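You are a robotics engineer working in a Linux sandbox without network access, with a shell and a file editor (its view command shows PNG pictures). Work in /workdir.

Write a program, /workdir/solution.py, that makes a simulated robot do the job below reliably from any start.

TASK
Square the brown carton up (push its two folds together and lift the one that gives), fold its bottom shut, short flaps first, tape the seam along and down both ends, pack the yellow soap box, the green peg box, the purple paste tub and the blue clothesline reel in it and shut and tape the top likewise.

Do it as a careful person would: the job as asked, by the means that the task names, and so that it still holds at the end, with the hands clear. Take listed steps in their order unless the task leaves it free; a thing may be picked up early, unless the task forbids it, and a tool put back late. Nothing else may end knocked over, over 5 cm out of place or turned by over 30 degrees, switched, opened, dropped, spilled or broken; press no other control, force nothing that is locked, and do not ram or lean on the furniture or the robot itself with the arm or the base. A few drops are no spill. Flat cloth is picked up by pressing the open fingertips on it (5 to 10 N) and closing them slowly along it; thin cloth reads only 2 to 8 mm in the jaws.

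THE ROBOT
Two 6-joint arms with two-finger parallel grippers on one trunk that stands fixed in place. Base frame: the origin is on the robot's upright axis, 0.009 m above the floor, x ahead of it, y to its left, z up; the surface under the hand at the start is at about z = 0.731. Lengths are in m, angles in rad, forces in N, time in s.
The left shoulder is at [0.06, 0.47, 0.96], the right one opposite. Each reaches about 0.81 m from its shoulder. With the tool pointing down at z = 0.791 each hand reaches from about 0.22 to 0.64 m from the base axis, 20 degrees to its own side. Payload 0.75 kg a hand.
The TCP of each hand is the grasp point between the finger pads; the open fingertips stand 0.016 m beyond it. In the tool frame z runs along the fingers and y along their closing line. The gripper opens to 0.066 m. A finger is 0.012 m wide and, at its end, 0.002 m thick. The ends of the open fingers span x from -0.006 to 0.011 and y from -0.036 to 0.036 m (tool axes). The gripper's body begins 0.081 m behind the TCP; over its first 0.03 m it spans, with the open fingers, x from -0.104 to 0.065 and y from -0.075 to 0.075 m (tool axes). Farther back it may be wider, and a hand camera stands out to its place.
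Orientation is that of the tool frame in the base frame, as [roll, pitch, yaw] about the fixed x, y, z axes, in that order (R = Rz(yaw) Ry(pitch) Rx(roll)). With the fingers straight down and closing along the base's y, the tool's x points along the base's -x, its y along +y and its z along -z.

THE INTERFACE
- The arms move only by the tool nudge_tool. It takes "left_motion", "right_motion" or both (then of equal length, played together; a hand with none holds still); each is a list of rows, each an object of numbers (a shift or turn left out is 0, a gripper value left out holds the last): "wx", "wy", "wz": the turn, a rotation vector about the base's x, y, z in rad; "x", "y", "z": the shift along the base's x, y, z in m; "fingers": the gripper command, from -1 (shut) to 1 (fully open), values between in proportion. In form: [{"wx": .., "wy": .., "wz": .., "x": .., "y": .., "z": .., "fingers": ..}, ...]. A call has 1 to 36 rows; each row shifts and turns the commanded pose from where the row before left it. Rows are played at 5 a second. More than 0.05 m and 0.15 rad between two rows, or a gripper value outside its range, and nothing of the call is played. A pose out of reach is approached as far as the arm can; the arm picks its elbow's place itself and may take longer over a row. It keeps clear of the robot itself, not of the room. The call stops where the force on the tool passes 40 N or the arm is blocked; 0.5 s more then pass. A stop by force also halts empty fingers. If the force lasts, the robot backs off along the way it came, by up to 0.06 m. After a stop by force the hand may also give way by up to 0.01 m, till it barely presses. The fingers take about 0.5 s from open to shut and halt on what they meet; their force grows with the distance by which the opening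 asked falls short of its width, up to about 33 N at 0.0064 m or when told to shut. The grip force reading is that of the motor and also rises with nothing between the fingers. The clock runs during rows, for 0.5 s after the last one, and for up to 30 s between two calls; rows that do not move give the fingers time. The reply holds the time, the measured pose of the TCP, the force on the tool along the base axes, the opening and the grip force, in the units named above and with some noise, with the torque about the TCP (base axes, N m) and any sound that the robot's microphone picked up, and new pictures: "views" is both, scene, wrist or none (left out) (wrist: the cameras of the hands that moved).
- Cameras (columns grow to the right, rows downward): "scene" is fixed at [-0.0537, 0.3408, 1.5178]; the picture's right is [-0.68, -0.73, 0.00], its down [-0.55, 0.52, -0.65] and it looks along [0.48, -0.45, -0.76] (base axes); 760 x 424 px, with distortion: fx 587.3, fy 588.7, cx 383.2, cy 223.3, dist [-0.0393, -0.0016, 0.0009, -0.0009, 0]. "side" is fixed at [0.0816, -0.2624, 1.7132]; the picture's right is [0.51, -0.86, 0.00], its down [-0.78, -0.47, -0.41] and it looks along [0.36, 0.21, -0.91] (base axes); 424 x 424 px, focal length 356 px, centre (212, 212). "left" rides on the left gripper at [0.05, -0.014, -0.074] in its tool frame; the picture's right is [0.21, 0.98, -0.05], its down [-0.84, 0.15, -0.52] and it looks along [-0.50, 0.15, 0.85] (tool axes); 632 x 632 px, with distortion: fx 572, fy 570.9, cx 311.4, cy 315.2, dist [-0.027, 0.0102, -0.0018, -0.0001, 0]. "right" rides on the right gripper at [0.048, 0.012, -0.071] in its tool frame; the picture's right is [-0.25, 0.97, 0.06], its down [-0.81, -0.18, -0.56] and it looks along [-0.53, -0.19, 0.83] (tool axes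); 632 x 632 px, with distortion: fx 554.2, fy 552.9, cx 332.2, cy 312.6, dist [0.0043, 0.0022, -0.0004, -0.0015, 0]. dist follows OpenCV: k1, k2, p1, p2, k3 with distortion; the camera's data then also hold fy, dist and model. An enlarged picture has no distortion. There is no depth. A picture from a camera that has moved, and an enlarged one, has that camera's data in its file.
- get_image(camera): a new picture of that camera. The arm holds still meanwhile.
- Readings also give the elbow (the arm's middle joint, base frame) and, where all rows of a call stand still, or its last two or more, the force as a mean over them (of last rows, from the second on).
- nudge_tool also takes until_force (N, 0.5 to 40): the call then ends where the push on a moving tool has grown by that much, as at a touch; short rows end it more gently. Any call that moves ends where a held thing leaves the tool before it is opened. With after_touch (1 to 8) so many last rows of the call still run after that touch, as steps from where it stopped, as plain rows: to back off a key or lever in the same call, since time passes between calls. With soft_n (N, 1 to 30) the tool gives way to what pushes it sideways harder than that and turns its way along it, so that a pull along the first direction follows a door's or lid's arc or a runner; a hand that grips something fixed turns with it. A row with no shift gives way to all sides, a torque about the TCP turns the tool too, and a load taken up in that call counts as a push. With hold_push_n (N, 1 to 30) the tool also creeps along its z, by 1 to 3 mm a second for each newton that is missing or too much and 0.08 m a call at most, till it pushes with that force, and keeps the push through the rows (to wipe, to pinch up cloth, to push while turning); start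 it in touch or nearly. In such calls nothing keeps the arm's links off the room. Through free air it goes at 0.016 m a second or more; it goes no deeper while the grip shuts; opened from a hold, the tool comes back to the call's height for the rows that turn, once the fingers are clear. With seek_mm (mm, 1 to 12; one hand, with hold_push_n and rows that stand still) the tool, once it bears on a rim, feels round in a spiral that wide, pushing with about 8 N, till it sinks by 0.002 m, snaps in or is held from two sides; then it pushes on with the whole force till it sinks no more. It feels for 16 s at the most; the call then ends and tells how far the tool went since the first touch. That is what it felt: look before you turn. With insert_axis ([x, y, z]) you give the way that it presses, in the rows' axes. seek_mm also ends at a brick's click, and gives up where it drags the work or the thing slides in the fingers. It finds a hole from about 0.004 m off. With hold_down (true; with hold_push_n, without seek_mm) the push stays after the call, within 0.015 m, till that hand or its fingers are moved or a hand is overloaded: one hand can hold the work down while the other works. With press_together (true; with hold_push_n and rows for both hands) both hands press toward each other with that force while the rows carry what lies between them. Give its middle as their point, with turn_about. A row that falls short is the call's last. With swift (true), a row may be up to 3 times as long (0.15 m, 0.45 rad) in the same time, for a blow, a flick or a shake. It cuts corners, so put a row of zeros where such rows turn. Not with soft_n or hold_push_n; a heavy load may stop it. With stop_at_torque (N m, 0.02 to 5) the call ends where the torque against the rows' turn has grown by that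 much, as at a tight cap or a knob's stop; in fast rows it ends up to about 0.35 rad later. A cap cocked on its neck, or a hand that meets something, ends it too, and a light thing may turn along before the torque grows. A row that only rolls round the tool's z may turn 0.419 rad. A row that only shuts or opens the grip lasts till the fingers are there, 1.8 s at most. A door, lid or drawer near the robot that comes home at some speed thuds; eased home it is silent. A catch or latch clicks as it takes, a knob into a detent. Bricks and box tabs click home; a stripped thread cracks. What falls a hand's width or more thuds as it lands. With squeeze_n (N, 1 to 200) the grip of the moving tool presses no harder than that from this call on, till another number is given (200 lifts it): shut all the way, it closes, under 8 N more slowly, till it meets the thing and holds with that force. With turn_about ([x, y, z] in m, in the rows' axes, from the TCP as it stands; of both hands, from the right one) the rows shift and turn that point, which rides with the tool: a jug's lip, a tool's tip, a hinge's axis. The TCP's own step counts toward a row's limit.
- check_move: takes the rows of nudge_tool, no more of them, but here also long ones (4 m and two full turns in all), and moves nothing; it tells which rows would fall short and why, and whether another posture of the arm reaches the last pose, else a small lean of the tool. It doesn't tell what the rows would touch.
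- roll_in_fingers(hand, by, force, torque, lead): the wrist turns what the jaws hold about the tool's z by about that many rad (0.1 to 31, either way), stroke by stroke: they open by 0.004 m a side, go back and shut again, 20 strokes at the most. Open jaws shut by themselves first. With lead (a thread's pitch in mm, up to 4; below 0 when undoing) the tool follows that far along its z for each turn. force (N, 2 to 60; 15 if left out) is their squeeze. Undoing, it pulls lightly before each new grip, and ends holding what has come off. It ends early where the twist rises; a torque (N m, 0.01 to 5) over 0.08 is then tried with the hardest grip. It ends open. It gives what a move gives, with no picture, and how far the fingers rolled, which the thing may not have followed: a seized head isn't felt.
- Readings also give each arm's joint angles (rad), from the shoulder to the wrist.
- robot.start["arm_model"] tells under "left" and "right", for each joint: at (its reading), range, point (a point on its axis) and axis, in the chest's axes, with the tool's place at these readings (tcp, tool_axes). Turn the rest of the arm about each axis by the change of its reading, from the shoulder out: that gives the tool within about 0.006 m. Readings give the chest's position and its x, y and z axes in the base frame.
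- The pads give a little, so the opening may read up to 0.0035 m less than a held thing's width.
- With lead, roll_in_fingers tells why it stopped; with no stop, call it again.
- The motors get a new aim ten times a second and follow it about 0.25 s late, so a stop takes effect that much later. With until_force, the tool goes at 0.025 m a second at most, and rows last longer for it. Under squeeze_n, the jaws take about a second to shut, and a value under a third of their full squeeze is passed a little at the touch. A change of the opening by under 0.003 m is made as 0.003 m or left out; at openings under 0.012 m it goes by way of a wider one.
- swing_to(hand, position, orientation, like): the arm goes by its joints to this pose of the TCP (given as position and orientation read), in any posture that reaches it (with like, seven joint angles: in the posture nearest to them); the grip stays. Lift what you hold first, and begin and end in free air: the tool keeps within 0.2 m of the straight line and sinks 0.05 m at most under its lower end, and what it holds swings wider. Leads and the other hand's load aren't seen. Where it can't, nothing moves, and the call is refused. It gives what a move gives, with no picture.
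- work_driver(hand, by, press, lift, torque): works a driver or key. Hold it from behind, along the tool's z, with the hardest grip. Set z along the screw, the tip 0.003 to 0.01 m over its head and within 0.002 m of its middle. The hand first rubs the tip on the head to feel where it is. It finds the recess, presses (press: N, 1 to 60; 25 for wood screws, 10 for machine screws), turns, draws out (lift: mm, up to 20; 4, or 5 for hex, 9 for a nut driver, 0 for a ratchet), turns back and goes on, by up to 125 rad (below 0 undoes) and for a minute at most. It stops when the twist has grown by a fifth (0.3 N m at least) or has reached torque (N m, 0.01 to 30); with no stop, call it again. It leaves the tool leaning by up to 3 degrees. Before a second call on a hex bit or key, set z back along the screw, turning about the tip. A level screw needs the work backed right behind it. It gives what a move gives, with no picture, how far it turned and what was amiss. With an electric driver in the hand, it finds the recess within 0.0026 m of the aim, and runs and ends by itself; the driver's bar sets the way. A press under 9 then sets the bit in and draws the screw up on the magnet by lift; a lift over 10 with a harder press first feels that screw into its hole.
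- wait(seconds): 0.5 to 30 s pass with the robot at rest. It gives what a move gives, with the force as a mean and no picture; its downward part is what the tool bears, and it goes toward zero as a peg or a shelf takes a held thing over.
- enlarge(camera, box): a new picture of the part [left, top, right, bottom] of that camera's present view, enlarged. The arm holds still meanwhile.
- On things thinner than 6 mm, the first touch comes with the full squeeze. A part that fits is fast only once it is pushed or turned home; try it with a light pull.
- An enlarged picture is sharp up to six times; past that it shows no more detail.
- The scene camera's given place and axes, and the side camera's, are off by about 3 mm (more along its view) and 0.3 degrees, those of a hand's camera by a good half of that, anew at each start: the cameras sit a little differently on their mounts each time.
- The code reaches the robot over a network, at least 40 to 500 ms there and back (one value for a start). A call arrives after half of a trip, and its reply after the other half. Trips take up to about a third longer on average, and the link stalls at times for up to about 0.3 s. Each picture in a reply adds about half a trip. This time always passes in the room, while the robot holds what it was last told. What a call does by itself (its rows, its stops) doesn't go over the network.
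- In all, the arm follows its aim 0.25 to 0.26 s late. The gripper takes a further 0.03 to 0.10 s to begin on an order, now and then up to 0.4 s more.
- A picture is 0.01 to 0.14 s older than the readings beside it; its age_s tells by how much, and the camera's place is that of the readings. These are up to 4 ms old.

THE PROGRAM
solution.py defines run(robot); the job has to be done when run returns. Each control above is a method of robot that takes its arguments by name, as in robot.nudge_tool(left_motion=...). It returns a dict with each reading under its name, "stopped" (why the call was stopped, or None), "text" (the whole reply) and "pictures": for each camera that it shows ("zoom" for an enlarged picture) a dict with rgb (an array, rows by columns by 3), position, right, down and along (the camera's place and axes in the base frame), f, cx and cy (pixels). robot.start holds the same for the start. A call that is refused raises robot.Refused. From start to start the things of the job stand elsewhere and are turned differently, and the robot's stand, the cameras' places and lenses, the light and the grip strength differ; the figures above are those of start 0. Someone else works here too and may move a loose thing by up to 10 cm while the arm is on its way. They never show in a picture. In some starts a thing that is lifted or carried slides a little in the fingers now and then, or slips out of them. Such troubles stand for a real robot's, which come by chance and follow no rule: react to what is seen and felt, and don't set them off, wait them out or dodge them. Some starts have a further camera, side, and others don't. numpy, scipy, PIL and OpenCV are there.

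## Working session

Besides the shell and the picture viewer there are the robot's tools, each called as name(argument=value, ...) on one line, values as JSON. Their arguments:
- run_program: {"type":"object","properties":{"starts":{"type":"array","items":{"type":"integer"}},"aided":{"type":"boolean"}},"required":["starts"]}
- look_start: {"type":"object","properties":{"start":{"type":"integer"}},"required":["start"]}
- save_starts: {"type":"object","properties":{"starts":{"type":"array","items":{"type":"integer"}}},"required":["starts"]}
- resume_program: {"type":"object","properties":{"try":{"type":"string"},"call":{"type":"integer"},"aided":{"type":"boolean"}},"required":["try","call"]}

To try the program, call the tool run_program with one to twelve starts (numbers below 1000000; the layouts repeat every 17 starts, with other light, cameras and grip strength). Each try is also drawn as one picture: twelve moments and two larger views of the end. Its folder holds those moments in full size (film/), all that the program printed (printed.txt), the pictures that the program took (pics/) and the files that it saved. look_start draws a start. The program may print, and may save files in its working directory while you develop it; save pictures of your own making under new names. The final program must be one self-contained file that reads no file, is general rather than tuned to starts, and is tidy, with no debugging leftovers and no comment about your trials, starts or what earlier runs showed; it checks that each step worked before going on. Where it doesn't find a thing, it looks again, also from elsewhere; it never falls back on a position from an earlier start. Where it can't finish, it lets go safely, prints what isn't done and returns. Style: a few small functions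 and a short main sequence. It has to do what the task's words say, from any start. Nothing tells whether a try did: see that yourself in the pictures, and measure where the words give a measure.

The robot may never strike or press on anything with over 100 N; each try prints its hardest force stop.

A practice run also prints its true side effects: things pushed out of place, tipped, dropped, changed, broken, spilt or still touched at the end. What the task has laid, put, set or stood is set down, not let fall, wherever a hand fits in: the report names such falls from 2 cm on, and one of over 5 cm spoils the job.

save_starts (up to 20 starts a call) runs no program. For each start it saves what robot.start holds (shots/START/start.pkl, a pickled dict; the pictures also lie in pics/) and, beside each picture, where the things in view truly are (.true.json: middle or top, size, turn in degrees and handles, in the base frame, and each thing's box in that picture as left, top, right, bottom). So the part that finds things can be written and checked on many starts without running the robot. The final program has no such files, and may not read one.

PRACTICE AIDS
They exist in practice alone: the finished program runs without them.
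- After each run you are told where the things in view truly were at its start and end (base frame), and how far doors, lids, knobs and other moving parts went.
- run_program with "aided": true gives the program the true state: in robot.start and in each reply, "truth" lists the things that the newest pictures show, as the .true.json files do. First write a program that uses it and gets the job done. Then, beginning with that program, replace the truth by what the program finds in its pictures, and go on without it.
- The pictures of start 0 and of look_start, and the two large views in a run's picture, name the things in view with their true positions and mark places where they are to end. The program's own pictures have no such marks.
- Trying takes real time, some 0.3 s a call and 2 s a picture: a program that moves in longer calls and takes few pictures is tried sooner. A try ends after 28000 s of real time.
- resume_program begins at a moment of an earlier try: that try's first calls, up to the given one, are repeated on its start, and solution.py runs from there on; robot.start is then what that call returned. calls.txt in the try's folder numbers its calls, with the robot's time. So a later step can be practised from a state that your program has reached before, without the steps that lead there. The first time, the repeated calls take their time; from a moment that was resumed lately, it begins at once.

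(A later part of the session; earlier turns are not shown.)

```bash
cd /workdir && sed -n 800,1220p solution.py
```

```text
        super().__init__(robot)
        self.first = {camera: View(camera, picture) for camera, picture in robot.start['pictures'].items()}
        self.fixed = [camera for camera in self.first if camera not in HANDS]
        self.mounts = {hand: inv(self.reading(hand)) @ self.first[hand].T for hand in HANDS}
        self.errors = {camera: np.zeros(6) for camera in self.first}
        self.things, self.walls, self.table, self.edge = {}, [], None, None
        self.outcomes = []  # how the carton may stand if the present step goes wrong
        for view in self.first.values():
            self.register(view)

    def register(self, view):
        view.given = self.joints(view.camera) - self.arms[view.camera].offset if view.camera in HANDS else view.T
        self.locate(view)
        view.hide([arm.balls(self.joints(hand), self.width(hand)) for hand, arm in self.arms.items()])
        view.blocks = self.screens()
        return view

    def screens(self):
        """The blocks of each thing that may hide another."""
        return {name: list(thing.blocks(False)) for name, thing in self.things.items() if name not in ('board', 'leaflet')}

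    def locate(self, view):
        """Puts a view's camera where it truly was, as far as the robot's errors are known."""
        error = twist(self.errors[view.camera])
        if view.camera in HANDS:
            arm = self.arms[view.camera]
            view.T = arm.tool(view.given + arm.offset) @ self.mounts[view.camera] @ error
        else:
            view.T = pose(view.given[:3, 3]) @ error @ pose(R=view.given[:3, :3])

    def view(self, camera, thing=None):
        """A new picture; that of a fixed camera is enlarged round the thing."""
        if thing and camera in self.fixed:
            uv = self.first[camera].project(thing.corners())
            margin = 50 if thing.hand else 20
            box = np.clip([uv.min(0) - margin, uv.max(0) + margin], 0, self.first[camera].hidden.shape[::-1]).astype(int)
            if np.ptp(box, axis=0).min() > 30:
                picture = self.call('enlarge', camera=camera, box=box.ravel().tolist())['pictures']['zoom']
                return self.register(View(camera, picture))
        return self.register(View(camera, self.call('get_image', camera=camera)['pictures'][camera]))

    def views(self, thing, enlarged=True):
        """New pictures from the fixed cameras and from the hands' cameras that face the thing."""
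        for held in filter(lambda t: t.hand, self.things.values()):
            held.T = self.measured(held.hand) @ inv(held.grip)
        shares = {hand: np.mean(unit(place(inv(self.measured(hand) @ self.mounts[hand]), thing.corners()))[:, 2] > .85) for hand in HANDS}
        hands = [hand for hand in HANDS if hand == thing.hand or shares[hand] > (0 if thing.is_overturned() else .2)]
        return [self.view(camera, enlarged and thing) for camera in self.fixed + hands]

    def room(self, *but):
        """The obstacles: the table, the wall, the robot's shelf and the things not held; what is named may be touched."""
        blocks = [block(np.eye(4), (0, -1.2, .5), (1.5, 1.2, self.table - .01 * ('table' in but))),
                  block(pose(SHELF_EDGE), (-.5, -.6, -.06), (0, .6, 0))]
        for name, thing in self.things.items():
            if name == 'leaflet':
                blocks.append(block(thing.T @ pose(R=rot(Y, 28.7)), (0, -.21, 0), (.03, .21, .3)))
            elif name not in but and not thing.hand:
                blocks += thing.blocks(name != 'gun')
        return blocks + self.walls

    def map_table(self, views):
        """Finds the table's edge from its colour and from the things on it; its right end touches a wall."""
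        grid = np.insert(np.dstack(np.mgrid[.1:1.1:.01, -1.2:.6:.01]), 2, self.table, 2)
        bare = sum(sample(view.evidence('table'), view.project(grid)) for view in views) > 0
        points = [grid[ndimage.binary_opening(bare, iterations=3)]] + [thing.corners() for thing in self.things.values()]
        self.edge = cv2.convexHull(np.float32(np.vstack(points)[:, :2]))
        corners, ahead = cv2.approxPolyDP(self.edge, .015, True)[:, 0], self.things['leaflet'].T[:2, 0]
        start, (x, y) = max(zip(corners, np.roll(corners, -1, 0) - corners), key=lambda side: side[1] @ ahead - .8 * norm(side[1]))
        self.walls = [block(pose((*start, 0), turn_about(Z, np.arctan2(y, x))), (-.6, -.3, 0), (1, 0, 2))]

    def crowding(self, thing, enough, overhang=0, but=()):
        """The cost of a thing's standing over the table's edge or near to something else."""
        corners = thing.corners()
        points = np.vstack([corners + s / 4 * (np.roll(corners, n, 0) - corners) for s, n in product(range(4), (1, 2, 4))])
        inside = min(cv2.pointPolygonTest(self.edge, corner[:2], True) for corner in corners)
        return 300 * (max(0, -inside - overhang) + max(0, enough - block_distance(points, self.room(thing.name, *but)[1:]).min()))

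    def best_place(self, thing, places, costs, limit=np.inf):
        """Of (cost, pose) pairs, the pose of the thing at which the sum of what `costs` yields is least."""
        now, best = thing.T, (limit, None)
        for total, thing.T in sorted(places, key=lambda p: p[0]):
            terms = costs(thing.T)
            while total < best[0] and (term := next(terms, None)) is not None:
                total += term
            best = min(best, (total, thing.T), key=lambda b: b[0])
        thing.T = now
        if best[1] is None:
            raise Failed(f'there is no place for the {thing.name}')
        return best[1]

    def rate(self, hand, candidates, opening, but=('carton',), enough=.01):
        """The cost of the best of the strokes."""
        return self.choose(hand, candidates, self.room(*but), opening, None, enough)[0]

    def can(self, hand, candidates, opening, thing, spare=.003):
        """Whether the best of the strokes on a thing is in fair reach and runs into nothing else."""
        cost, _, path = self.choose(hand, candidates, self.room(thing.name), opening, None, .004)
        return cost < 6 and gap(self.arms[hand].balls(path, opening), self.room(thing.name)[1:]).min() > spare

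    def go(self, hand, candidates, opening=None, but=('carton',), enough=.01, other=None):
        """Takes a hand to the start of the best stroke, which may touch the things named in `but`; gives the stroke."""
        _, stroke, path = self.choose(hand, candidates, self.room(*but), opening, other, enough)
        if path is None:
            raise Failed(f'the {hand} hand cannot reach its work')
        idle = self.arms[HANDS[hand == 'left']]
        if not (idle.mass or idle.push.any()) and apart(self.arms[hand].balls(path), self.other(hand)).min() < .015:
            self.park(idle.name)
        if opening not in (None, self.arms[hand].opening):
            self.grip({hand: opening})
        self.travel(hand, path[0], self.room())
        return stroke

    def park(self, hand):
        """Takes a hand out of the way, to its own side."""
        side = self.arms[hand].side
        places = [(0, [pose((x, .42 * side, 1.05), aim(-20 * side, 70))]) for x in (.3, .36)]
        self.travel(hand, self.choose(hand, places, self.room())[2][0], self.room())

    def onward(self, hand, candidates):
        """The best of the strokes on the carton that the hand can go straight on to."""
        stroke = self.choose(hand, candidates, self.room('carton'), enough=.01, from_here=True)[1]
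        if stroke is None:
            raise Failed(f'the {hand} hand cannot reach its work')
        return stroke

    def approach(self, hand, thing, strokes, opening):
        """Goes to the start of one of the strokes() on a thing, and again if the thing is then seen elsewhere."""
        for _ in range(4):
            stroke, before = self.go(hand, strokes(), opening, (thing.name,), .003), thing.T
            try:
                if self.look(thing) < .01:
                    return list(thing.T @ inv(before) @ stroke)
            except Failed:
                self.find(hand, thing, .14, range(-45, 46, 9))
        raise Failed(f'the {thing.name} does not stay in its place')

    def drag(self, hand, thing, spot, end, force):
        """Sets the fingertips on or behind a thing, at a spot given in its frame, and draws them to the point `end`."""
        def strokes():
            start = place(thing.T, spot)
            way = (start + .05 * Z, *np.linspace(start, end, 4), end + .05 * Z)
            return [((90 - down) / 10, [tip_at(p, aim(-self.arms[hand].side * azimuth, down)) for p in way])
                    for azimuth, down in product((0, 25, 50, 90), (90, 75, 60, 45, 35))]

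        stroke = self.approach(hand, thing, strokes, 0)
        self.follow({hand: stroke[1:-1]}, 8, .03, -force * Z)
        self.move({hand: stroke[-1:]}, .05, push={hand: NONE})
        thing.T = pose(end - place(thing.T, spot)) @ thing.T
        self.discover(thing, self.views(thing, False), .08, range(-30, 31, 6))
        self.look(thing)

    def watch(self, hand, thing, turn=0, roll=0, down=50, distance=.4):
        """Takes a hand to where its camera sees the thing and where it hides little of it from the fixed cameras."""
        arm, corners, candidates = self.arms[hand], thing.corners(), []
        x, y, _ = corners.mean(0) - arm.shoulder
        screens = [screen for name, blocks in self.screens().items() if name != thing.name for screen in blocks]
        for more_turn, more_down, nearer in product((0, -20, 20, -40, 40), (0, -15, 15, -30), (0, .08, -.08)):
            R = aim(np.degrees(np.arctan2(y, x)) + turn + more_turn, down + more_down, roll + 90)
            T = pose(corners.mean(0), R) @ pose((nearer - distance) * Z, rot(X, -2)) @ inv(self.mounts[hand])
            q = arm.postures(T)[0]
            if not np.isnan(q).any():
                eyes = [self.first[camera].T[:3, 3] for camera in self.fixed]
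                hidden = np.mean([covers(arm.balls(q), eye, corners - eye) for eye in eyes])
                hidden += screened(place(T, self.mounts[hand][:3, 3]), corners, screens).mean()
                candidates.append((abs(more_turn) / 40 + abs(more_down) / 40 + abs(nearer) * 5 + 4 * hidden, [T]))
        self.go(hand, candidates, .066, (), .04, self.other(hand))

    def calibrate(self, views):
        """Finds the joints' offsets and the cameras' true places from views of the flat carton."""
        def cameras(values):
            values = values.reshape(-1, 6)
            self.errors = dict(zip(self.errors, values[2:]))
            for arm, offset in zip(self.arms.values(), values):
                arm.q, arm.offset = arm.q + offset - arm.offset, offset
            for view in [*views, *self.first.values()]:
                self.locate(view)

        spread = [(.01, .01, .006, 0, 0, .03) + (0,) * 6] + 2 * [(.01, .01, .01, .025, .025, .025)]
        spread += [np.repeat((.0017, .003) if camera in HANDS else (.004, .005), 3) for camera in self.errors]
        return self.things['carton'].fit(views, np.concatenate(spread), .06, cameras)

    def discover(self, thing, views, radius, turns, forms=()):
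        """Searches the views for a thing on the table; gives the share of its outline that is confirmed."""
        thing.search(views, radius, turns, np.clip(np.ptp(thing.corners(), axis=0).max() / 25, .008, .015))
        self.things[thing.name] = thing
        return thing.fit(views, ON_TABLE + forms)

    def find(self, hand, thing, radius, turns, forms=()):
        """Looks for a thing from one place after another."""
        centre, form = thing.T, thing.form
        for turn, down in ((0, 65), (40, 50), (-40, 50)):
            self.watch(hand, thing, turn, down=down)
            if self.discover(thing, self.views(thing, False), radius, turns, forms) > SURE:
                return
            thing.T, thing.form = centre, form
        raise Failed(f'the {thing.name} is not to be seen')

    def look(self, thing, forms=(), spread=ON_TABLE):
        """Sees anew where a thing is, also if it has been moved; gives how far it is from where it was expected."""
        def fitted():
            return thing.fit(self.views(thing), spread + forms, .03), thing.T, thing.form

        before, expected = (SURE, thing.T, thing.form), thing.corners()
        seen = [before, fitted()]
        if seen[1][0] < .7:
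            _, thing.T, thing.form = before
            self.discover(thing, self.views(thing, False), .12, range(-30, 31, 10), tuple(3 * vec(*forms)))
            seen.append(fitted())
        sure, thing.T, thing.form = max(seen, key=lambda s: s[0])
        if sure == SURE:
            raise Failed(f'the {thing.name} is not as expected')
        return norm(thing.corners() - expected, axis=1).mean()

    def carry(self, hand, thing, mass, mass_at=NONE):
        """Makes the thing that a hand has shut on that hand's load."""
        thing.hand, thing.grip = hand, inv(thing.T) @ self.measured(hand)
        self.arms[hand].mass, self.arms[hand].mass_at = mass, place(inv(thing.grip), mass_at)

    def check_grip(self, thing, push_at=NONE, guesses=()):
        """Sees how a thing lies in the fingers; gives the tool's pose in its frame, less the arm's present error."""
        def cameras(values):
            errors.append(tool @ twist(values) @ inv(tool))
            for view in filter(lambda v: v.camera != arm.name, views):
                self.locate(view)
                view.T = inv(errors[-1]) @ view.T

        def fitted(grip):
            thing.T, thing.grip = tool @ inv(grip), grip
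            return thing.fit(views, np.r_[IN_HAND, 0 * thing.form, OF_HAND], .03, cameras), thing.T, errors[-1]

        arm, errors = self.arms[thing.hand], []
        if self.width(thing.hand) < .012:
            raise Failed(f'the {thing.name} is not in the hand')
        views, tool = self.views(thing), self.measured(thing.hand)
        for view in views:
            view.hidden &= view.camera != arm.name or thing.name in GOODS
        _, thing.T, error = max(map(fitted, (thing.grip, *guesses)), key=lambda seen: seen[0])
        thing.grip, corners = inv(thing.T) @ tool, thing.corners()
        plates = [place(thing.T @ T, cuboid(-half, half)) for T, half in SCREENS.get(thing.name, ())]
        arm.load = np.insert(place(inv(tool), np.vstack([corners[::len(corners) // 50 * 2 + 1], *plates])), 3, .003, 1)
        arm.push_at, thing.T = place(inv(thing.grip), push_at), error @ thing.T
        return inv(thing.T) @ tool

    def release(self, thing, opening, height):
        """Lets go of a thing, which comes to stand at the given height."""
        arm = self.arms[thing.hand]
        thing.T, thing.hand = level(arm.tool() @ inv(thing.grip), height), None
        arm.load, arm.mass, arm.push, arm.push_at = np.zeros((0, 4)), 0., NONE, .016 * Z
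        self.grip({arm.name: min(opening, .066)}, squeeze_n=200)


# ---------------------------------------------------------------- surveying the table

def bed(carton):
    """The frame on the table amid the wall on which the carton lies; x points away from the robot."""
    return carton.T @ pose(rot(Z, carton.form[0]) @ vec(-.085, 0, -.0505) - .004 * X, rot(Y, 90))


def lying(carton, angle):
    """The pose and form of the lying carton if its walls are opened by the angle."""
    opened = Thing(carton.name, carton_shape, carton.T, np.r_[angle - 90, carton.form[1:]])
    return bed(carton) @ inv(bed(opened)) @ carton.T, opened.form


def survey(bench):
    """Finds the things of the job, and the errors of the arms and cameras."""
    first = list(bench.first.values())
    carton = Thing('carton', carton_shape, pose(SHELF_EDGE + (.17, -.2, -.088), rot(Y, -90)), (-88, 0, 0, 0, 0, 0))
    bench.discover(carton, first, .25, range(-48, 49, 8))
    F = bed(carton)
    bench.table = F[2, 3]
    board = Thing('board', board_shape, F @ pose((.08, .27, 0)), (.28, .183), [carton])
    leaflet = Thing('leaflet', leaflet_shape, F @ pose((.23, -.06, 0)), (), [carton, board])
    bench.discover(board, first, .15, range(-30, 31, 10))
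    bench.discover(leaflet, first, .14, range(-24, 25, 6))
    carton.rivals = [board]
    bench.find('right', carton, .1, range(-24, 25, 8))
    views = []
    for hand, (turn, roll, down, distance) in product(HANDS, ((35, 90, 55, .4), (0, 160, 45, .4), (-35, -90, 55, .4),
                                                              (0, -30, 65, .28), (20, 45, 50, .28), (0, 0, 45, .45))):
        bench.watch(hand, carton, turn, roll, down, distance)
        views.append(bench.view(hand))
    if bench.calibrate(views + [bench.view(camera, carton) for camera in bench.fixed]) < SURE:
        raise Failed('the cameras do not agree on the carton')
    F = bed(carton)
    bench.table = board.T[2, 3] = leaflet.T[2, 3] = F[2, 3]
    gun = Thing('gun', gun_shape, F @ pose((-.05, -.43, .029)))
    bench.find('right', gun, .2, range(-90, 91, 8))
    bench.find('left', board, .03, (-8, 0, 8), (.01, .01))
    views += [bench.view(camera) for camera in bench.first]
    leaflet.fit(views, ON_TABLE)
    bench.map_table(views)
    carton.rivals, gun.backdrop = [board, gun], [carton, board, leaflet]
    views = bench.views(board)
    for name, (shape, size) in GOODS.items():
        if bench.discover(Thing(name, shape, board.T @ pose(.012 * Z), size), views, .2, range(0, 180, 15)) < SURE:
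            bench.find('left', Thing(name, shape, board.T @ pose(.012 * Z), size), .25, range(0, 180, 15))


# ---------------------------------------------------------------- squaring the carton up

def blade(side, down, slant, roll):
    """Shut fingers as a blade along a fold, leaning away from it to the side and slanted toward the robot."""
    return aim(-90 * side, down) @ rot(X, -side * slant) @ rot(Z, roll)


def stop_strokes(F):
    """The left fingertips push the left fold along the table, and later make way for the rising wall."""
    def stroke(x, down, slant, roll, rise):
        way = [(vec(x, y, z + abs(slant) * 1e-4), down) for y, z in ((.131, .05), (.131, .018), (.131, .004), (.107, .004), (.114, .006))]
        way += [((x, .108, .006) + rot(X, -a) @ (0, -rise * part, .006), min(down, 138 - a)) for a, part in ((70, .5), (80, 1), (90, 1))]
        return [F @ tip_at(p, blade(1, lean, slant, roll)) for p, lean in way + [((x, .155, .07), 48), ((x, .29, .13), 48)]]
    return [(30 * rise + 450 * x * x + abs(slant) / 60 + (70 - down) / 32, stroke(x, down, slant, roll, rise))
            for x, down, slant, roll, rise in product((0, -.035, -.06), (70, 62, 54), (0, 15, -15, 30, 42), (-90, 90), (.01, .035))]


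def lift_strokes(F, angle):
    """The right fingertips feel the table, take the right fold and, lying in its groove, lead it up and over."""
    def stroke(x, down, slant, roll):
        def fold(a):
            return vec(x, -.132, .0095 if a else .0053 + (down - 60) * 1.2e-4) - .171 * rot(X, -max(a, angle)) @ Y
        way = [(vec(x, -.303, z), down) for z in (.05, .012, .004 + slant * 1e-4)]
        way += [(fold(0), down), (fold(14), down), (fold(14), 48)]
        way += [(fold(a), np.interp(a, (40, 90), (48, 70))) for a in range(20, 131, 10)]
        return [F @ tip_at(p, blade(-1, lean, slant, roll)) for p, lean in way]
    return [(abs(x) * 25 + slant / 8 + ((down - 60) / 14) ** 2, stroke(x, down, slant, roll))
            for x, down, slant, roll in product((0, -.03, .03), (60, 67, 74, 82), (0, 15, 30), (90, -90))]


def make_room(bench, carton):
    """Slides the flat carton under a fingertip to where both hands get at its folds."""
    def costs(_):
        yield max(bench.crowding(Thing('carton', carton_shape, *lying(carton, angle)), .012, .06) for angle in (2, 12, 30, 130))
        yield bench.rate('left', stop_strokes(bed(carton)), 0, ('carton', 'table'), .015)
        yield bench.rate('right', lift_strokes(bed(carton), 2), 0, ('carton', 'table'), .012)

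    F = bed(carton)
    places = [(10 * np.hypot(x, y) + abs(turn) / 20 + 1.5 * any((x, y, turn)),
               pose((x, y, 0)) @ F @ pose(R=rot(Z, turn)) @ inv(F) @ carton.T)
              for x, y, turn in product((0, -.012, .012, -.03, .03, -.06, .06), np.arange(-3, 4) * .02, (0, -9, 9, -18, 18))]
    goal, spots = bench.best_place(carton, places, costs), place(inv(carton.T) @ F, [(0, .04, .011), (0, -.21, .011)])
    for _ in range(4):
        offs = norm(place(goal - carton.T, spots), axis=1)
        if offs.max() < .009:
            return
        bench.drag('right', carton, spots[offs.argmax()], place(goal, spots[offs.argmax()]), 6)


def open_walls(bench, carton, higher):
    """Pushes the folds together, lifts the right one and holds the walls beyond square till they will stay square."""
    def squeeze(angle, force, share=1.):
        push = F[:3, :3] @ rot(X, -angle) @ vec(force * skew, force, min(angle / 20, 4))
        return dict(left=-share * push * (1, 1, 0) - 5 * Z * (angle == 0), right=push)

    for _ in range(3):
        F = bed(carton)
        stop = bench.go('left', stop_strokes(F), 0, ('carton', 'table'), .012)
        lift = bench.go('right', lift_strokes(F, carton.form[0] + 90), 0, ('carton', 'table'), .012)
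        if bench.look(carton) < .004:
            break
    skew = place(stop[2] - lift[2], .016 * Z) @ F[:3, 0] / .41
    bench.follow(dict(left=stop[1:2], right=lift[1:2]), 2)
    bench.follow(dict(left=stop[2:3], right=[pose(-.004 * Z) @ lift[2]]), 2, .02, -10 * Z)
    stop = list(pose(-np.clip(bench.lag('left'), -.004, .004) * Z) @ stop)
    lift = list(pose((higher + place(bench.measured('right') - lift[2], .016 * Z)) * Z) @ lift)
    bench.move(dict(right=lift[3:4]), push=dict(right=NONE))
    bench.settle('right')
    bench.follow(dict(left=stop[3:4] * 2), 6, .03, -2.5 * Z)
    bench.move(dict(left=stop[4:5], right=[bench.tool('right')]), .03, push=squeeze(0, 8))
    bench.move(dict(right=lift[4:6]), .05)
    bench.press(squeeze(0, 16))
    bench.move(dict(left=stop[4:5], right=lift[6:9]), .05, push=squeeze(40, 14))
    bench.move(dict(left=stop[4:5], right=lift[9:11]), .05, push=squeeze(60, 16, .5))
    bench.move(dict(left=stop[5:8], right=lift[11:14]), .05, push=squeeze(90, 16, 0))
    bench.move(dict(left=stop[8:]))
    bench.move(dict(right=lift[14:]), .05, push=dict(right=-8 * Z))
    bench.rest(60)
    bench.move(dict(right=lift[16:13:-1]), .05, push=dict(right=-5 * Z))
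    bench.move(dict(right=[pose(.04 * Z) @ lift[13]]), .02, push=dict(right=NONE))


def see_lying(bench, carton):
    """Sees where the lying carton is and how far it is open."""
    def fitted(angle):
        carton.T, carton.form = guesses[angle]
        spread = (.02, .02, .01, 0, 0, .1, 8 * (angle > 2))
        return bench.discover(carton, views, .12, (-8, 0, 8)) and carton.fit(views, spread), carton.T, carton.form

    guesses = {angle: lying(carton, angle) for angle in (2, 10, 35, 60, 90)}
    carton.T, carton.form = guesses[90]
    bench.watch('left', carton, -35, down=35)
    views = bench.views(carton, False)
    _, carton.T, carton.form = max(map(fitted, guesses), key=lambda seen: seen[0])
    if carton.form[0] < -83:
        fitted(2)


def square_up(bench):
    carton = bench.things['carton']
    for higher in (0, -.0015, .001):
        if carton.form[0] < -83:
            make_room(bench, carton)
        open_walls(bench, carton, higher)
        see_lying(bench, carton)
        if abs(carton.form[0]) < 12:
            return
    raise Failed('the carton does not stay square')


# ---------------------------------------------------------------- folding the flaps

FAR, LEFT, NEAR, RIGHT = range(4)
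ON_FLAPS, ON_BOTTOM = .187, .105


def flap(K, which, angle):
    """A flap's frame: x points outward, y along the hinge and z along the flap."""
    return K @ pose(R=rot(Z, 90 * which)) @ pose((.12, 0, -.004) if which % 2 else (.085, 0, 0), rot(Y, -angle))


def see_carton(bench, *flaps):
```

```bash
cd /workdir && sed -n 1220,1600p solution.py
```

```text
def see_carton(bench, *flaps):
    """Looks at the standing carton, whose flaps should be at the given angles; gives its pose."""
    carton = bench.things['carton']
    carton.form[1:1 + len(flaps)] = flaps
    bench.look(carton, (3, 8, 8, 8, 8))
    return carton.T


def check_flaps(bench, *flaps):
    """Makes sure that the flaps are folded about as far as the given angles; gives the carton's pose."""
    K = see_carton(bench, *flaps)
    if max(flaps - bench.things['carton'].form[1:1 + len(flaps)]) > 22:
        raise Failed('a flap is not folded')
    return K


def find_carton(bench):
    """Sees which of the outcomes that a step may have has come about."""
    def fitted(outcome):
        carton.T, carton.form = outcome[0], vec(*outcome[1:])
        bench.discover(carton, views, .12, range(-30, 31, 10), (3, 10, 10, 10, 10))
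        return carton.support, carton.T, carton.form

    carton = bench.things['carton']
    for hand in HANDS:
        with suppress(Failed):
            bench.watch(hand, carton, distance=.48)
    views = bench.views(carton, False)
    _, carton.T, carton.form = max(map(fitted, bench.outcomes), key=lambda seen: seen[0])


def push_strokes(K, side):
    """The edge of the lower pad pushes a short flap down."""
    def stroke(turn, roll, lever):
        poses = []
        for angle, off in [(0, .035)] + [(a, .003) for a in (0, 0, 8, 16, 24, 32, 40, 50, 60, 70, 80, 90, 96, 75, 50)] + [(40, .03)]:
            R = K[:3, :3] @ aim(turn - 90 * side, min(35, 28 + .7 * angle), roll)
            poses.append(tip_at(place(flap(K, 2 - side, angle), (off, -.038 * side, lever)) + .02 * R[:, 1] * np.sign(R[2, 1]), R))
        return poses
    return [(abs(turn) / 20 + 200 * (.064 - lever), stroke(side * turn, side * roll, lever))
            for (turn, roll), lever in product(((0, -90), (0, 90), (-15, -90), (-15, 90), (10, -90)), (.064, .056))]


def crease_strokes(K):
    """The jaws straddle the right wall and squeeze its flap against it."""
    way = ((0, 100), (8, 50), (13, 30), (19, 12), (19, -2), (20, -14), (20, -23), (19, -30), (16, -33), (13, -36), (13, -38),
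           (13, -38), (22, -25), (22, 100))
    return [(abs(tilt - 5) / 5, [K @ tip_at(vec(24, y - 122, z - 4) / 1000, rot(Y, -25) @ rot(X, -tilt) @ aim(90, 90, 90)) for y, z in way])
            for tilt in (5, 15, -5)]


def turn_strokes(K, side, first=0):
    """The fingers pinch the end of a long flap, which stands at the angle `first`, and turn it down."""
    def stroke(down, roll):
        T = tip_at((0, .097, .072 - down * 2e-4), aim(-90, down, roll))
        poses = [flap(K, 1 - side, angle) @ T for angle in (*range(first, 71, 10), 78, 80, 59 - 9 * side)]
        return [poses[0] @ pose(-.05 * Z)] + poses + [poses[-1] @ pose(-.05 * Z)]
    return [(abs(down - 10) / 10, stroke(down, roll)) for down, roll in product((-10, 0, 10, 20), (0, 180))]


def seam_strokes(K):
    """The open left fingers come down astride the seam."""
    return [(abs(turn) / 10 + abs(down - 40) / 10,
             [K @ tip_at((0, .07, z), aim(turn - 90, down)) for z in (.1, .07, .06, .045, .03, .015, .006)])
            for turn, down in product((0, -15, 15, -30), (25, 33, 40, 50))]


def crease(bench, K):
    """Folds the right short flap over so far and so long that it stays down."""
    stroke = bench.go('right', crease_strokes(K), .066)
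    bench.move(dict(right=stroke[1:2]))
    for part, opening in ((stroke[2:6], .044), (stroke[6:9], .026)):
        bench.follow(dict(right=part))
        bench.grip(dict(right=opening))
    bench.follow(dict(right=stroke[9:-2]))
    bench.rest(60)
    bench.grip(dict(right=.066))
    bench.move(dict(right=stroke[-2:-1]), push=dict(right=NONE))
    bench.move(dict(right=stroke[-1:]))


def turn_down(bench, K, hand):
    """Turns a long flap nearly shut and keeps hold of it; gives the rest of the stroke."""
    side = bench.arms[hand].side
    angle = round(bench.things['carton'].form[2 - side])
    stroke = bench.go(hand, turn_strokes(K, side, angle if angle > 6 else 0), .04)
    bench.follow({hand: stroke[1:2] * 2}, 3)
    bench.grip({hand: 0})
    bench.press({hand: bench.arms[hand].push - 2 * Z})
    bench.follow({hand: stroke[2:-2]}, 4)
    return stroke[-2:]


def hold_seam(bench, stroke):
    """The left hand presses the long flaps down and stays there."""
    bench.follow(dict(left=stroke), 10)
    bench.press(dict(left=-10 * Z))
    check_flaps(bench, 90, 90, 90)
    bench.arms['left'].holds_seam = True


def fold_short(bench, K):
    """Folds the short flaps and leaves the left hand on its one; gives the carton's pose."""
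    strokes = {hand: bench.go(hand, push_strokes(K, arm.side), .04) for hand, arm in bench.arms.items()}
    bench.move({hand: strokes[hand][1:2] for hand in HANDS}, .05)
    bench.follow({hand: strokes[hand][2:-3] for hand in HANDS})
    bench.rest(20)
    bench.move(dict(right=strokes['right'][-3:-1]), .05, push=dict(right=NONE))
    bench.move(dict(right=strokes['right'][-1:]), .05)
    bench.leave('right', K, (0, -.03, .04))
    crease(bench, check_flaps(bench, 0, 95, 0, 55))
    return check_flaps(bench, 0, 95, 0, 95)


def fold_shut(bench):
    """Folds the upper flaps shut, the short ones first, and leaves the left hand holding the seam down."""
    K, form = keep_in_reach(bench), bench.things['carton'].form
    stages = [(0, 0, 0, 0), (0, 55, 0, 55), (0, 55, 0, 95), *((far, 85, near, 95) for far, near in product((0, 25, 50), (25, 50)))]
    bench.outcomes = [(K, form[0], *flaps, form[5]) for flaps in stages]
    shorts_free = max(form[1 + FAR], form[1 + NEAR]) < 15
    if shorts_free:
        K = fold_short(bench, K)
    near = turn_down(bench, K, 'right')
    if shorts_free:
        bench.leave('left', K, (0, 0, .02), (0, .13, .03))
    far = turn_down(bench, check_flaps(bench, form[1 + FAR], 90, 80), 'left')
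    bench.rest(60)
    bench.move(dict(left=far[:1], right=near[:1]), .06, push=dict(left=NONE))
    bench.grip(dict(left=.03))
    bench.move(dict(left=far[1:]))
    hold = bench.go('left', seam_strokes(check_flaps(bench, 48, 90, 68)), .066)
    bench.follow(dict(left=hold[1:5]))
    bench.press(dict(right=NONE))
    bench.grip(dict(right=.016))
    bench.move(dict(right=near[1:]), .06)
    hold_seam(bench, hold[5:])


# ---------------------------------------------------------------- taping

def gun_grip(slant=30):
    """The tool's pose on the gun. The more the fingers slant along the handle, the firmer they hold it."""
    return pose(.048 * X, rot(Y, -slant) @ aim(0, 90, 180)) @ pose(.006 * Z)


def gun_strokes(G, held, spare=0):
    """The fingers come down on the handle and tip the gun up on its nose, first letting it swivel to the slant of `held`."""
    corners, pivot = np.vstack(gun_shape()['red orange yellow']) - .005 * Z, pose(.048 * X)
    inward = unit(vec(*Arm('right').shoulder[:2], G[2, 3]) - G[:3, 3])

    def stroke(slant, turn, shift, way, tip):
        swivel = rot(Y, np.degrees(np.arcsin(held[0, 2])) - slant)
        tips = [*blend(pose(), pose(R=swivel), (0, .5)), *blend(pose(R=swivel), pose(R=rot(rot(Z, way) @ Y, tip)), (0, .3, .6, 1))]
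        poses = [pose(shift * (1 - T[2, 2])) @ G @ pivot @ pose(R=rot(Z, turn)) @ T @ inv(pivot) for T in tips]
        poses = [pose((G[2, 3] - .029 + spare * (.3 - T[2, 0]) - place(T, corners)[:, 2].min()) * Z) @ T @ grip
                 for T, grip in zip(poses, blend(gun_grip(slant), held, (0, .5, 1, 1, 1, 1)))]
        return [pose(.08 * Z) @ poses[0]] + poses + [pose(.04 * Z) @ poses[-1]]
    return [(abs(slant - 20) / 40 + abs(turn) / 10 + 4 * norm(shift - .15 * G[:3, 0]) + abs(way) / 100 + (72 - tip) / 10,
             stroke(slant, turn, shift, way, tip))
            for slant, turn, shift, way, tip in product((0, 15, 28), (0, 8, -8, 16, -16), (.15 * G[:3, 0], NONE, .3 * inward, -.25 * inward),
                                                        (0, 40, -40), (72, 55))]


def gun_poses(K, held, places):
    """Tool poses from the roller's place on the carton and the gun's elevation and swing."""
    def tool(y, z, elevation, swing=0):
        R = rot(Z, swing) @ rot(X, elevation) @ np.transpose([-Y, Z, -X])
        return K @ pose((0, y, z), R) @ pose(-ROLLER) @ held
    return [tool(*numbers) for numbers in places]


def right_end_strokes(K, held):
    def stroke(e):
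        dabs = ((-.156, -.028, e), (-.13, -.04, e), (-.152, .002, e), (-.13, -.009, e), (-.152, 0, e))
        return gun_poses(K, held, [(-.17, .04, 105), *dabs, (-.145, .034, e), (-.11, .036, 100)])
    return [((130 - e) / 10, stroke(e)) for e in (130, 120, 108)]


def top_strokes(K, held, first=0):
    way = [(-.1, .034), (-.1, .018)] + [(y, .0145) for y in np.linspace(-.075, .106, 8)]
    return [(abs(e - 91) / 6, gun_poses(K, held, [(y, z, e) for y, z in way[first:]])) for e in (91, 84, 98, 76)]


def left_end_strokes(K, held):
    def stroke(e, swing):
        first = np.interp(e, (21, 35), (-.015, -.01))
        way = ((.125, .028, 68), (.146, .024, 48), (.147, first + .001, e + 10), (.13, first, e), (.13, -.032, e), (.13, -.048, e + 4),
               (.146, -.046, e + 14), (.135, -.046, 58), (.16, -.045, 58), (.15, .06, 75))
        return gun_poses(K, held, [(*numbers, swing) for numbers in way])
    return [((e - 5) / 10 + swing / 1.5, stroke(e, swing)) for e, swing in product((5, 10, 15, 21, 28, 35), (0, 3, 6))]


def steady_strokes(K):
    """One left finger presses on the far flap, as near to the carton's middle as the gun's way allows."""
    def stroke(spot, R):
        return [K @ tip_at((*spot, z) - .033 * R[:, 1], R) for z in (.03, .004)]
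    return [(25 * spot[1] + abs(down - 25) / 20, stroke(spot, aim(turn - 90, down, roll))) for spot, turn, down, roll in product(
        ((.055, .02), (.065, .04), (.068, .065), (.068, .095)), (-8, -19, -30), (16, 25, 35), (-120, -105))]


def hoist_strokes(G, sign):
    """The fingers raise the end of the handle till the gun hangs from them; `sign` is that of their y in the gun's axes."""
    def stroke(first, last, shift):
        turned = level(G @ pose(R=rot(Z, 90 - 90 * sign)), 0)[:3, :3] @ aim(0, 90)
        way = [(0, .08, first), (0, 0, first)] + [(a, 0, first + (last - first) * a / 78) for a in (15, 35, 55, 68, 78)]
        return [pose(place(G, -.025 * X) + shift * (1 - cos) + (.272 * sin + .029 * (cos - 1) + up) * Z, rot(across, pitch) @ turned)
                @ pose(-.007 * Z) for a, up, pitch in way + [(78, .03, last), (78, .03, last + 30)] for cos, _, sin in rot(Y, a)[:1]]

    across, inward = np.cross(Z, G[:3, 0]), unit(vec(*Arm('right').shoulder[:2], G[2, 3]) - G[:3, 3])
    return [(abs(first) / 40 + abs(last + 15) / 60 + 3 * norm(shift - .27 * G[:3, 0]), stroke(first, last, shift))
            for first, last, shift in product((0, 25, -25), (-15, 15, -45, 40, -70), (.27 * G[:3, 0], .1 * G[:3, 0] + .1 * inward))]


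def topple_strokes(G, side):
    """The fingers take the top of the roll and tip the gun beyond its balance, to that side of its z."""
    def stroke(pitch, sign):
        R = rot(across, pitch) @ np.transpose([sign * np.cross(Z, across), sign * across, -Z])
        poses = [foot @ pose(R=rot(np.cross(Z, across), a)) @ inv(foot) @ tip_at(hub - .033 * R[:, 2], R) for a in (0, 16, 32, 48)]
        return [poses[0] @ pose(-.07 * Z), poses[0] @ pose(-.03 * Z), *poses, poses[-1] @ pose(-.05 * Z)]

    hub, across = place(G, ROLL), side * G[:3, 2]
    foot = pose(hub - .05 * Z + .027 * across)
    return [(abs(pitch) / 40, stroke(pitch, sign)) for pitch, sign in product((0, 25, -25, 45, -45), (1, -1))]


def hold_gun(bench):
    """Sees how the gun lies in the fingers; it may have swivelled round their pads or slid along them."""
    guesses = [gun_grip() @ pose((.01 - slid) * Z, rot(Y, swivel)) @ pose(-.01 * Z) for swivel, slid in product((0, -15, 15, 32), (0, .015))]
    return bench.check_grip(bench.things['gun'], ROLLER, guesses)


def find_gun(bench):
    """Looks for the gun anywhere on the table, lying on either face or standing on either edge."""
    def fitted(R, turn):
        gun.T = pose((*spot, bench.table + max(.028, -(corners @ R[2]).min())), R)
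        return bench.discover(gun, views, radius, range(turn, turn + 180, 10)), gun.T, gun.support

    gun, corners = bench.things['gun'], np.vstack(gun_shape()['red orange yellow'])
    rests = np.eye(3), rot(Y, -3.5) @ rot(X, 180), rot(Y, -21) @ rot(X, -90), rot(Y, -7) @ rot(X, 90)
    spots = [(gun.T[:2, 3], .3), ((.42, -.75), .3), ((.38, -.5), .3), ((.35, -.1), .3)]
    while spots:
        spot, radius = spots.pop(0)
        gun.T = gun.T if radius < .3 else pose((spot[0] - .1, spot[1], bench.table))
        with suppress(Failed):
            bench.watch('right', gun, down=60, distance=.35 + radius / 2)
        views = bench.views(gun, False)
        sure, gun.T, _ = max((fitted(R, turn) for R, turn in product(rests, (0, 180))), key=lambda seen: seen[2])
        if sure > .65 and radius < .3:
            return
        if sure > .4 and radius == .3:
            spots.insert(0, (gun.T[:2, 3], .15))
    raise Failed('the gun is not to be seen')


def hoist_gun(bench):
    """Lets the gun dangle from the end of its handle and lays it down right side up; gives False if it gets no hold."""
    def laying(G):
        return [(cost, poses[:0:-1]) for cost, poses in hoist_strokes(G, sign)[::2]]

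    def costs(G):
        yield bench.crowding(gun, .03)
        yield bench.rate('right', laying(G), .05, ('gun',))
        yield bench.rate('right', gun_strokes(G, gun_grip()), .05, ('gun',), 0)

    gun = bench.things['gun']
    sign = min((1, -1), key=lambda s: bench.rate('right', hoist_strokes(gun.T, s), .062, ('gun',)))
    G = bench.best_place(gun, [(5 * np.hypot(x, y) + abs(turn) / 60, pose((x, y, 0)) @ gun.home @ pose(R=rot(Z, turn)))
                               for x, y, turn in product((0, -.06, .06), (0, -.06, .06), (0, -30, 30))], costs)
    stroke = bench.approach('right', gun, lambda: hoist_strokes(gun.T, sign), .062)
    if not (bench.can('right', [(0, stroke)], .062, gun) and grip_handle(bench, stroke[1])):
        return False
    bench.carry('right', gun, .3)
    bench.move(dict(right=stroke[2:]), .08, push=dict(right=NONE))
    across = sign * bench.tool('right')[:3, 1]
    gun.T = pose(place(bench.tool('right'), .007 * Z) - .025 * Z, np.transpose([-Z, across, np.cross(across, Z)]))
    bench.carry('right', gun, .4)
    bench.check_grip(gun)
    lay_gun(bench, bench.go('right', laying(G), but=('table',), enough=-1), G)
    return True


def topple_gun(bench):
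    """Tips over a gun that stands on edge, right side up if there is room for that."""
    def cost(side):
        fallen = Thing('gun', gun_shape, gun.T @ pose(.08 * side * Z))
        return side + bench.crowding(fallen, .01) + bench.rate('right', topple_strokes(gun.T, side), .066, ('gun',), .003)

    gun = bench.things['gun']
    best = min((-1, 1), key=cost)
    stroke = bench.approach('right', gun, lambda: topple_strokes(gun.T, best), .066)
    bench.follow(dict(right=stroke[1:3]), 3, .04)
    bench.grip(dict(right=.046))
    bench.move(dict(right=stroke[3:-1]), .05, push=dict(right=NONE))
    bench.grip(dict(right=.066))
    bench.move(dict(right=stroke[-1:]), .05)


def righting_strokes(G):
    return [stroke for side in (1, -1) for stroke in (hoist_strokes if round(G[2, 2]) else topple_strokes)(G, side)]


def slide_gun(bench):
    """Drags the gun toward where there is room to right it."""
    def costs(G):
        yield 10 * norm(place(G - gun.home, ROLL))
        yield bench.crowding(gun, .04)
        yield min(bench.rate('right', righting_strokes(G), .062, ('gun', 'table'), .025), 12)

    gun = bench.things['gun']
    G = bench.best_place(gun, [(0, pose(rot(Z, way) @ X * .09) @ gun.T) for way in range(0, 360, 30)], costs)
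    top = place(inv(gun.T), place(gun.T, ROLL) + (.027 if round(gun.T[2, 2]) else .054) * Z)
    bench.drag('right', gun, top, place(G, top), 9)


def right_gun(bench):
    """Finds a gun that may have fallen, and slides, tips or turns it over till it can be taken."""
    gun = bench.things['gun']
    for _ in range(6):
        find_gun(bench)
        if gun.T[2, 2] > .5 and bench.can('right', gun_strokes(gun.T, gun_grip()), .05, gun, -.002):
            return
        if not bench.can('right', righting_strokes(gun.T), .062, gun):
            slide_gun(bench)
        elif not round(gun.T[2, 2]):
            topple_gun(bench)
        elif hoist_gun(bench):
            return
        else:
            slide_gun(bench)
    raise Failed('the gun lies where it cannot be taken')


def grip_handle(bench, T):
    """Lowers the right hand to T and shuts it loosely; if the handle is not there, it draws back and gives False."""
    bench.follow(dict(right=[pose(.035 * Z) @ T]), 3)
    if bench.follow(dict(right=[pose(.005 * Z) @ T, T]), 3, .04) and norm(bench.lag('right')) < .01:
        bench.grip(dict(right=0), squeeze_n=12)
        if .018 < bench.width('right') < .034:
            return True
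    bench.grip(dict(right=.05), squeeze_n=200)
    bench.leave('right', pose(), .08 * Z)
    return False


def take_gun(bench):
    gun = bench.things['gun']
    if gun.astray:
        right_gun(bench)
    for _ in range(3):
        stroke = bench.approach('right', gun, lambda: gun_strokes(gun.T, gun_grip()), .05)
        if grip_handle(bench, stroke[1]):
            break
    else:
        raise Failed('the gun cannot be gripped')
    gun.home, gun.astray = gun.T if gun.home is None else gun.home, True
    bench.carry('right', gun, .25)
    bench.move(dict(right=stroke[2:4]), .06, push=dict(right=NONE))
    bench.grip(dict(right=0), squeeze_n=200)
    gun.T = bench.measured('right') @ inv(gun_grip())
    bench.carry('right', gun, .4, (.12, .015, 0))
    bench.move(dict(right=stroke[4:]), .08)
    hold_gun(bench)


def lay_gun(bench, stroke, G):
    """Lowers the gun along the stroke till it rests at G, and lets go."""
    gun = bench.things['gun']
    bench.move(dict(right=stroke[1:]), .05)
    bench.follow(dict(right=[pose(-.004 * Z) @ stroke[-1]]), 2, .03, -5 * Z)
    bench.release(gun, .05, G[2, 3])
    bench.leave('right', G, .09 * Z)
    gun.T = G
    bench.look(gun)
    if norm(place(gun.T - G, .094 * X)) > .035 or abs(heading(inv(G) @ gun.T)) > 24:
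        raise Failed('the gun does not lie in its place')
    gun.astray = False


def put_gun(bench, G):
    for _ in range(2):
        stroke = bench.go('right', [(cost, poses[:0:-1]) for cost, poses in gun_strokes(G, hold_gun(bench), .014)], but=(), enough=-.003)
```

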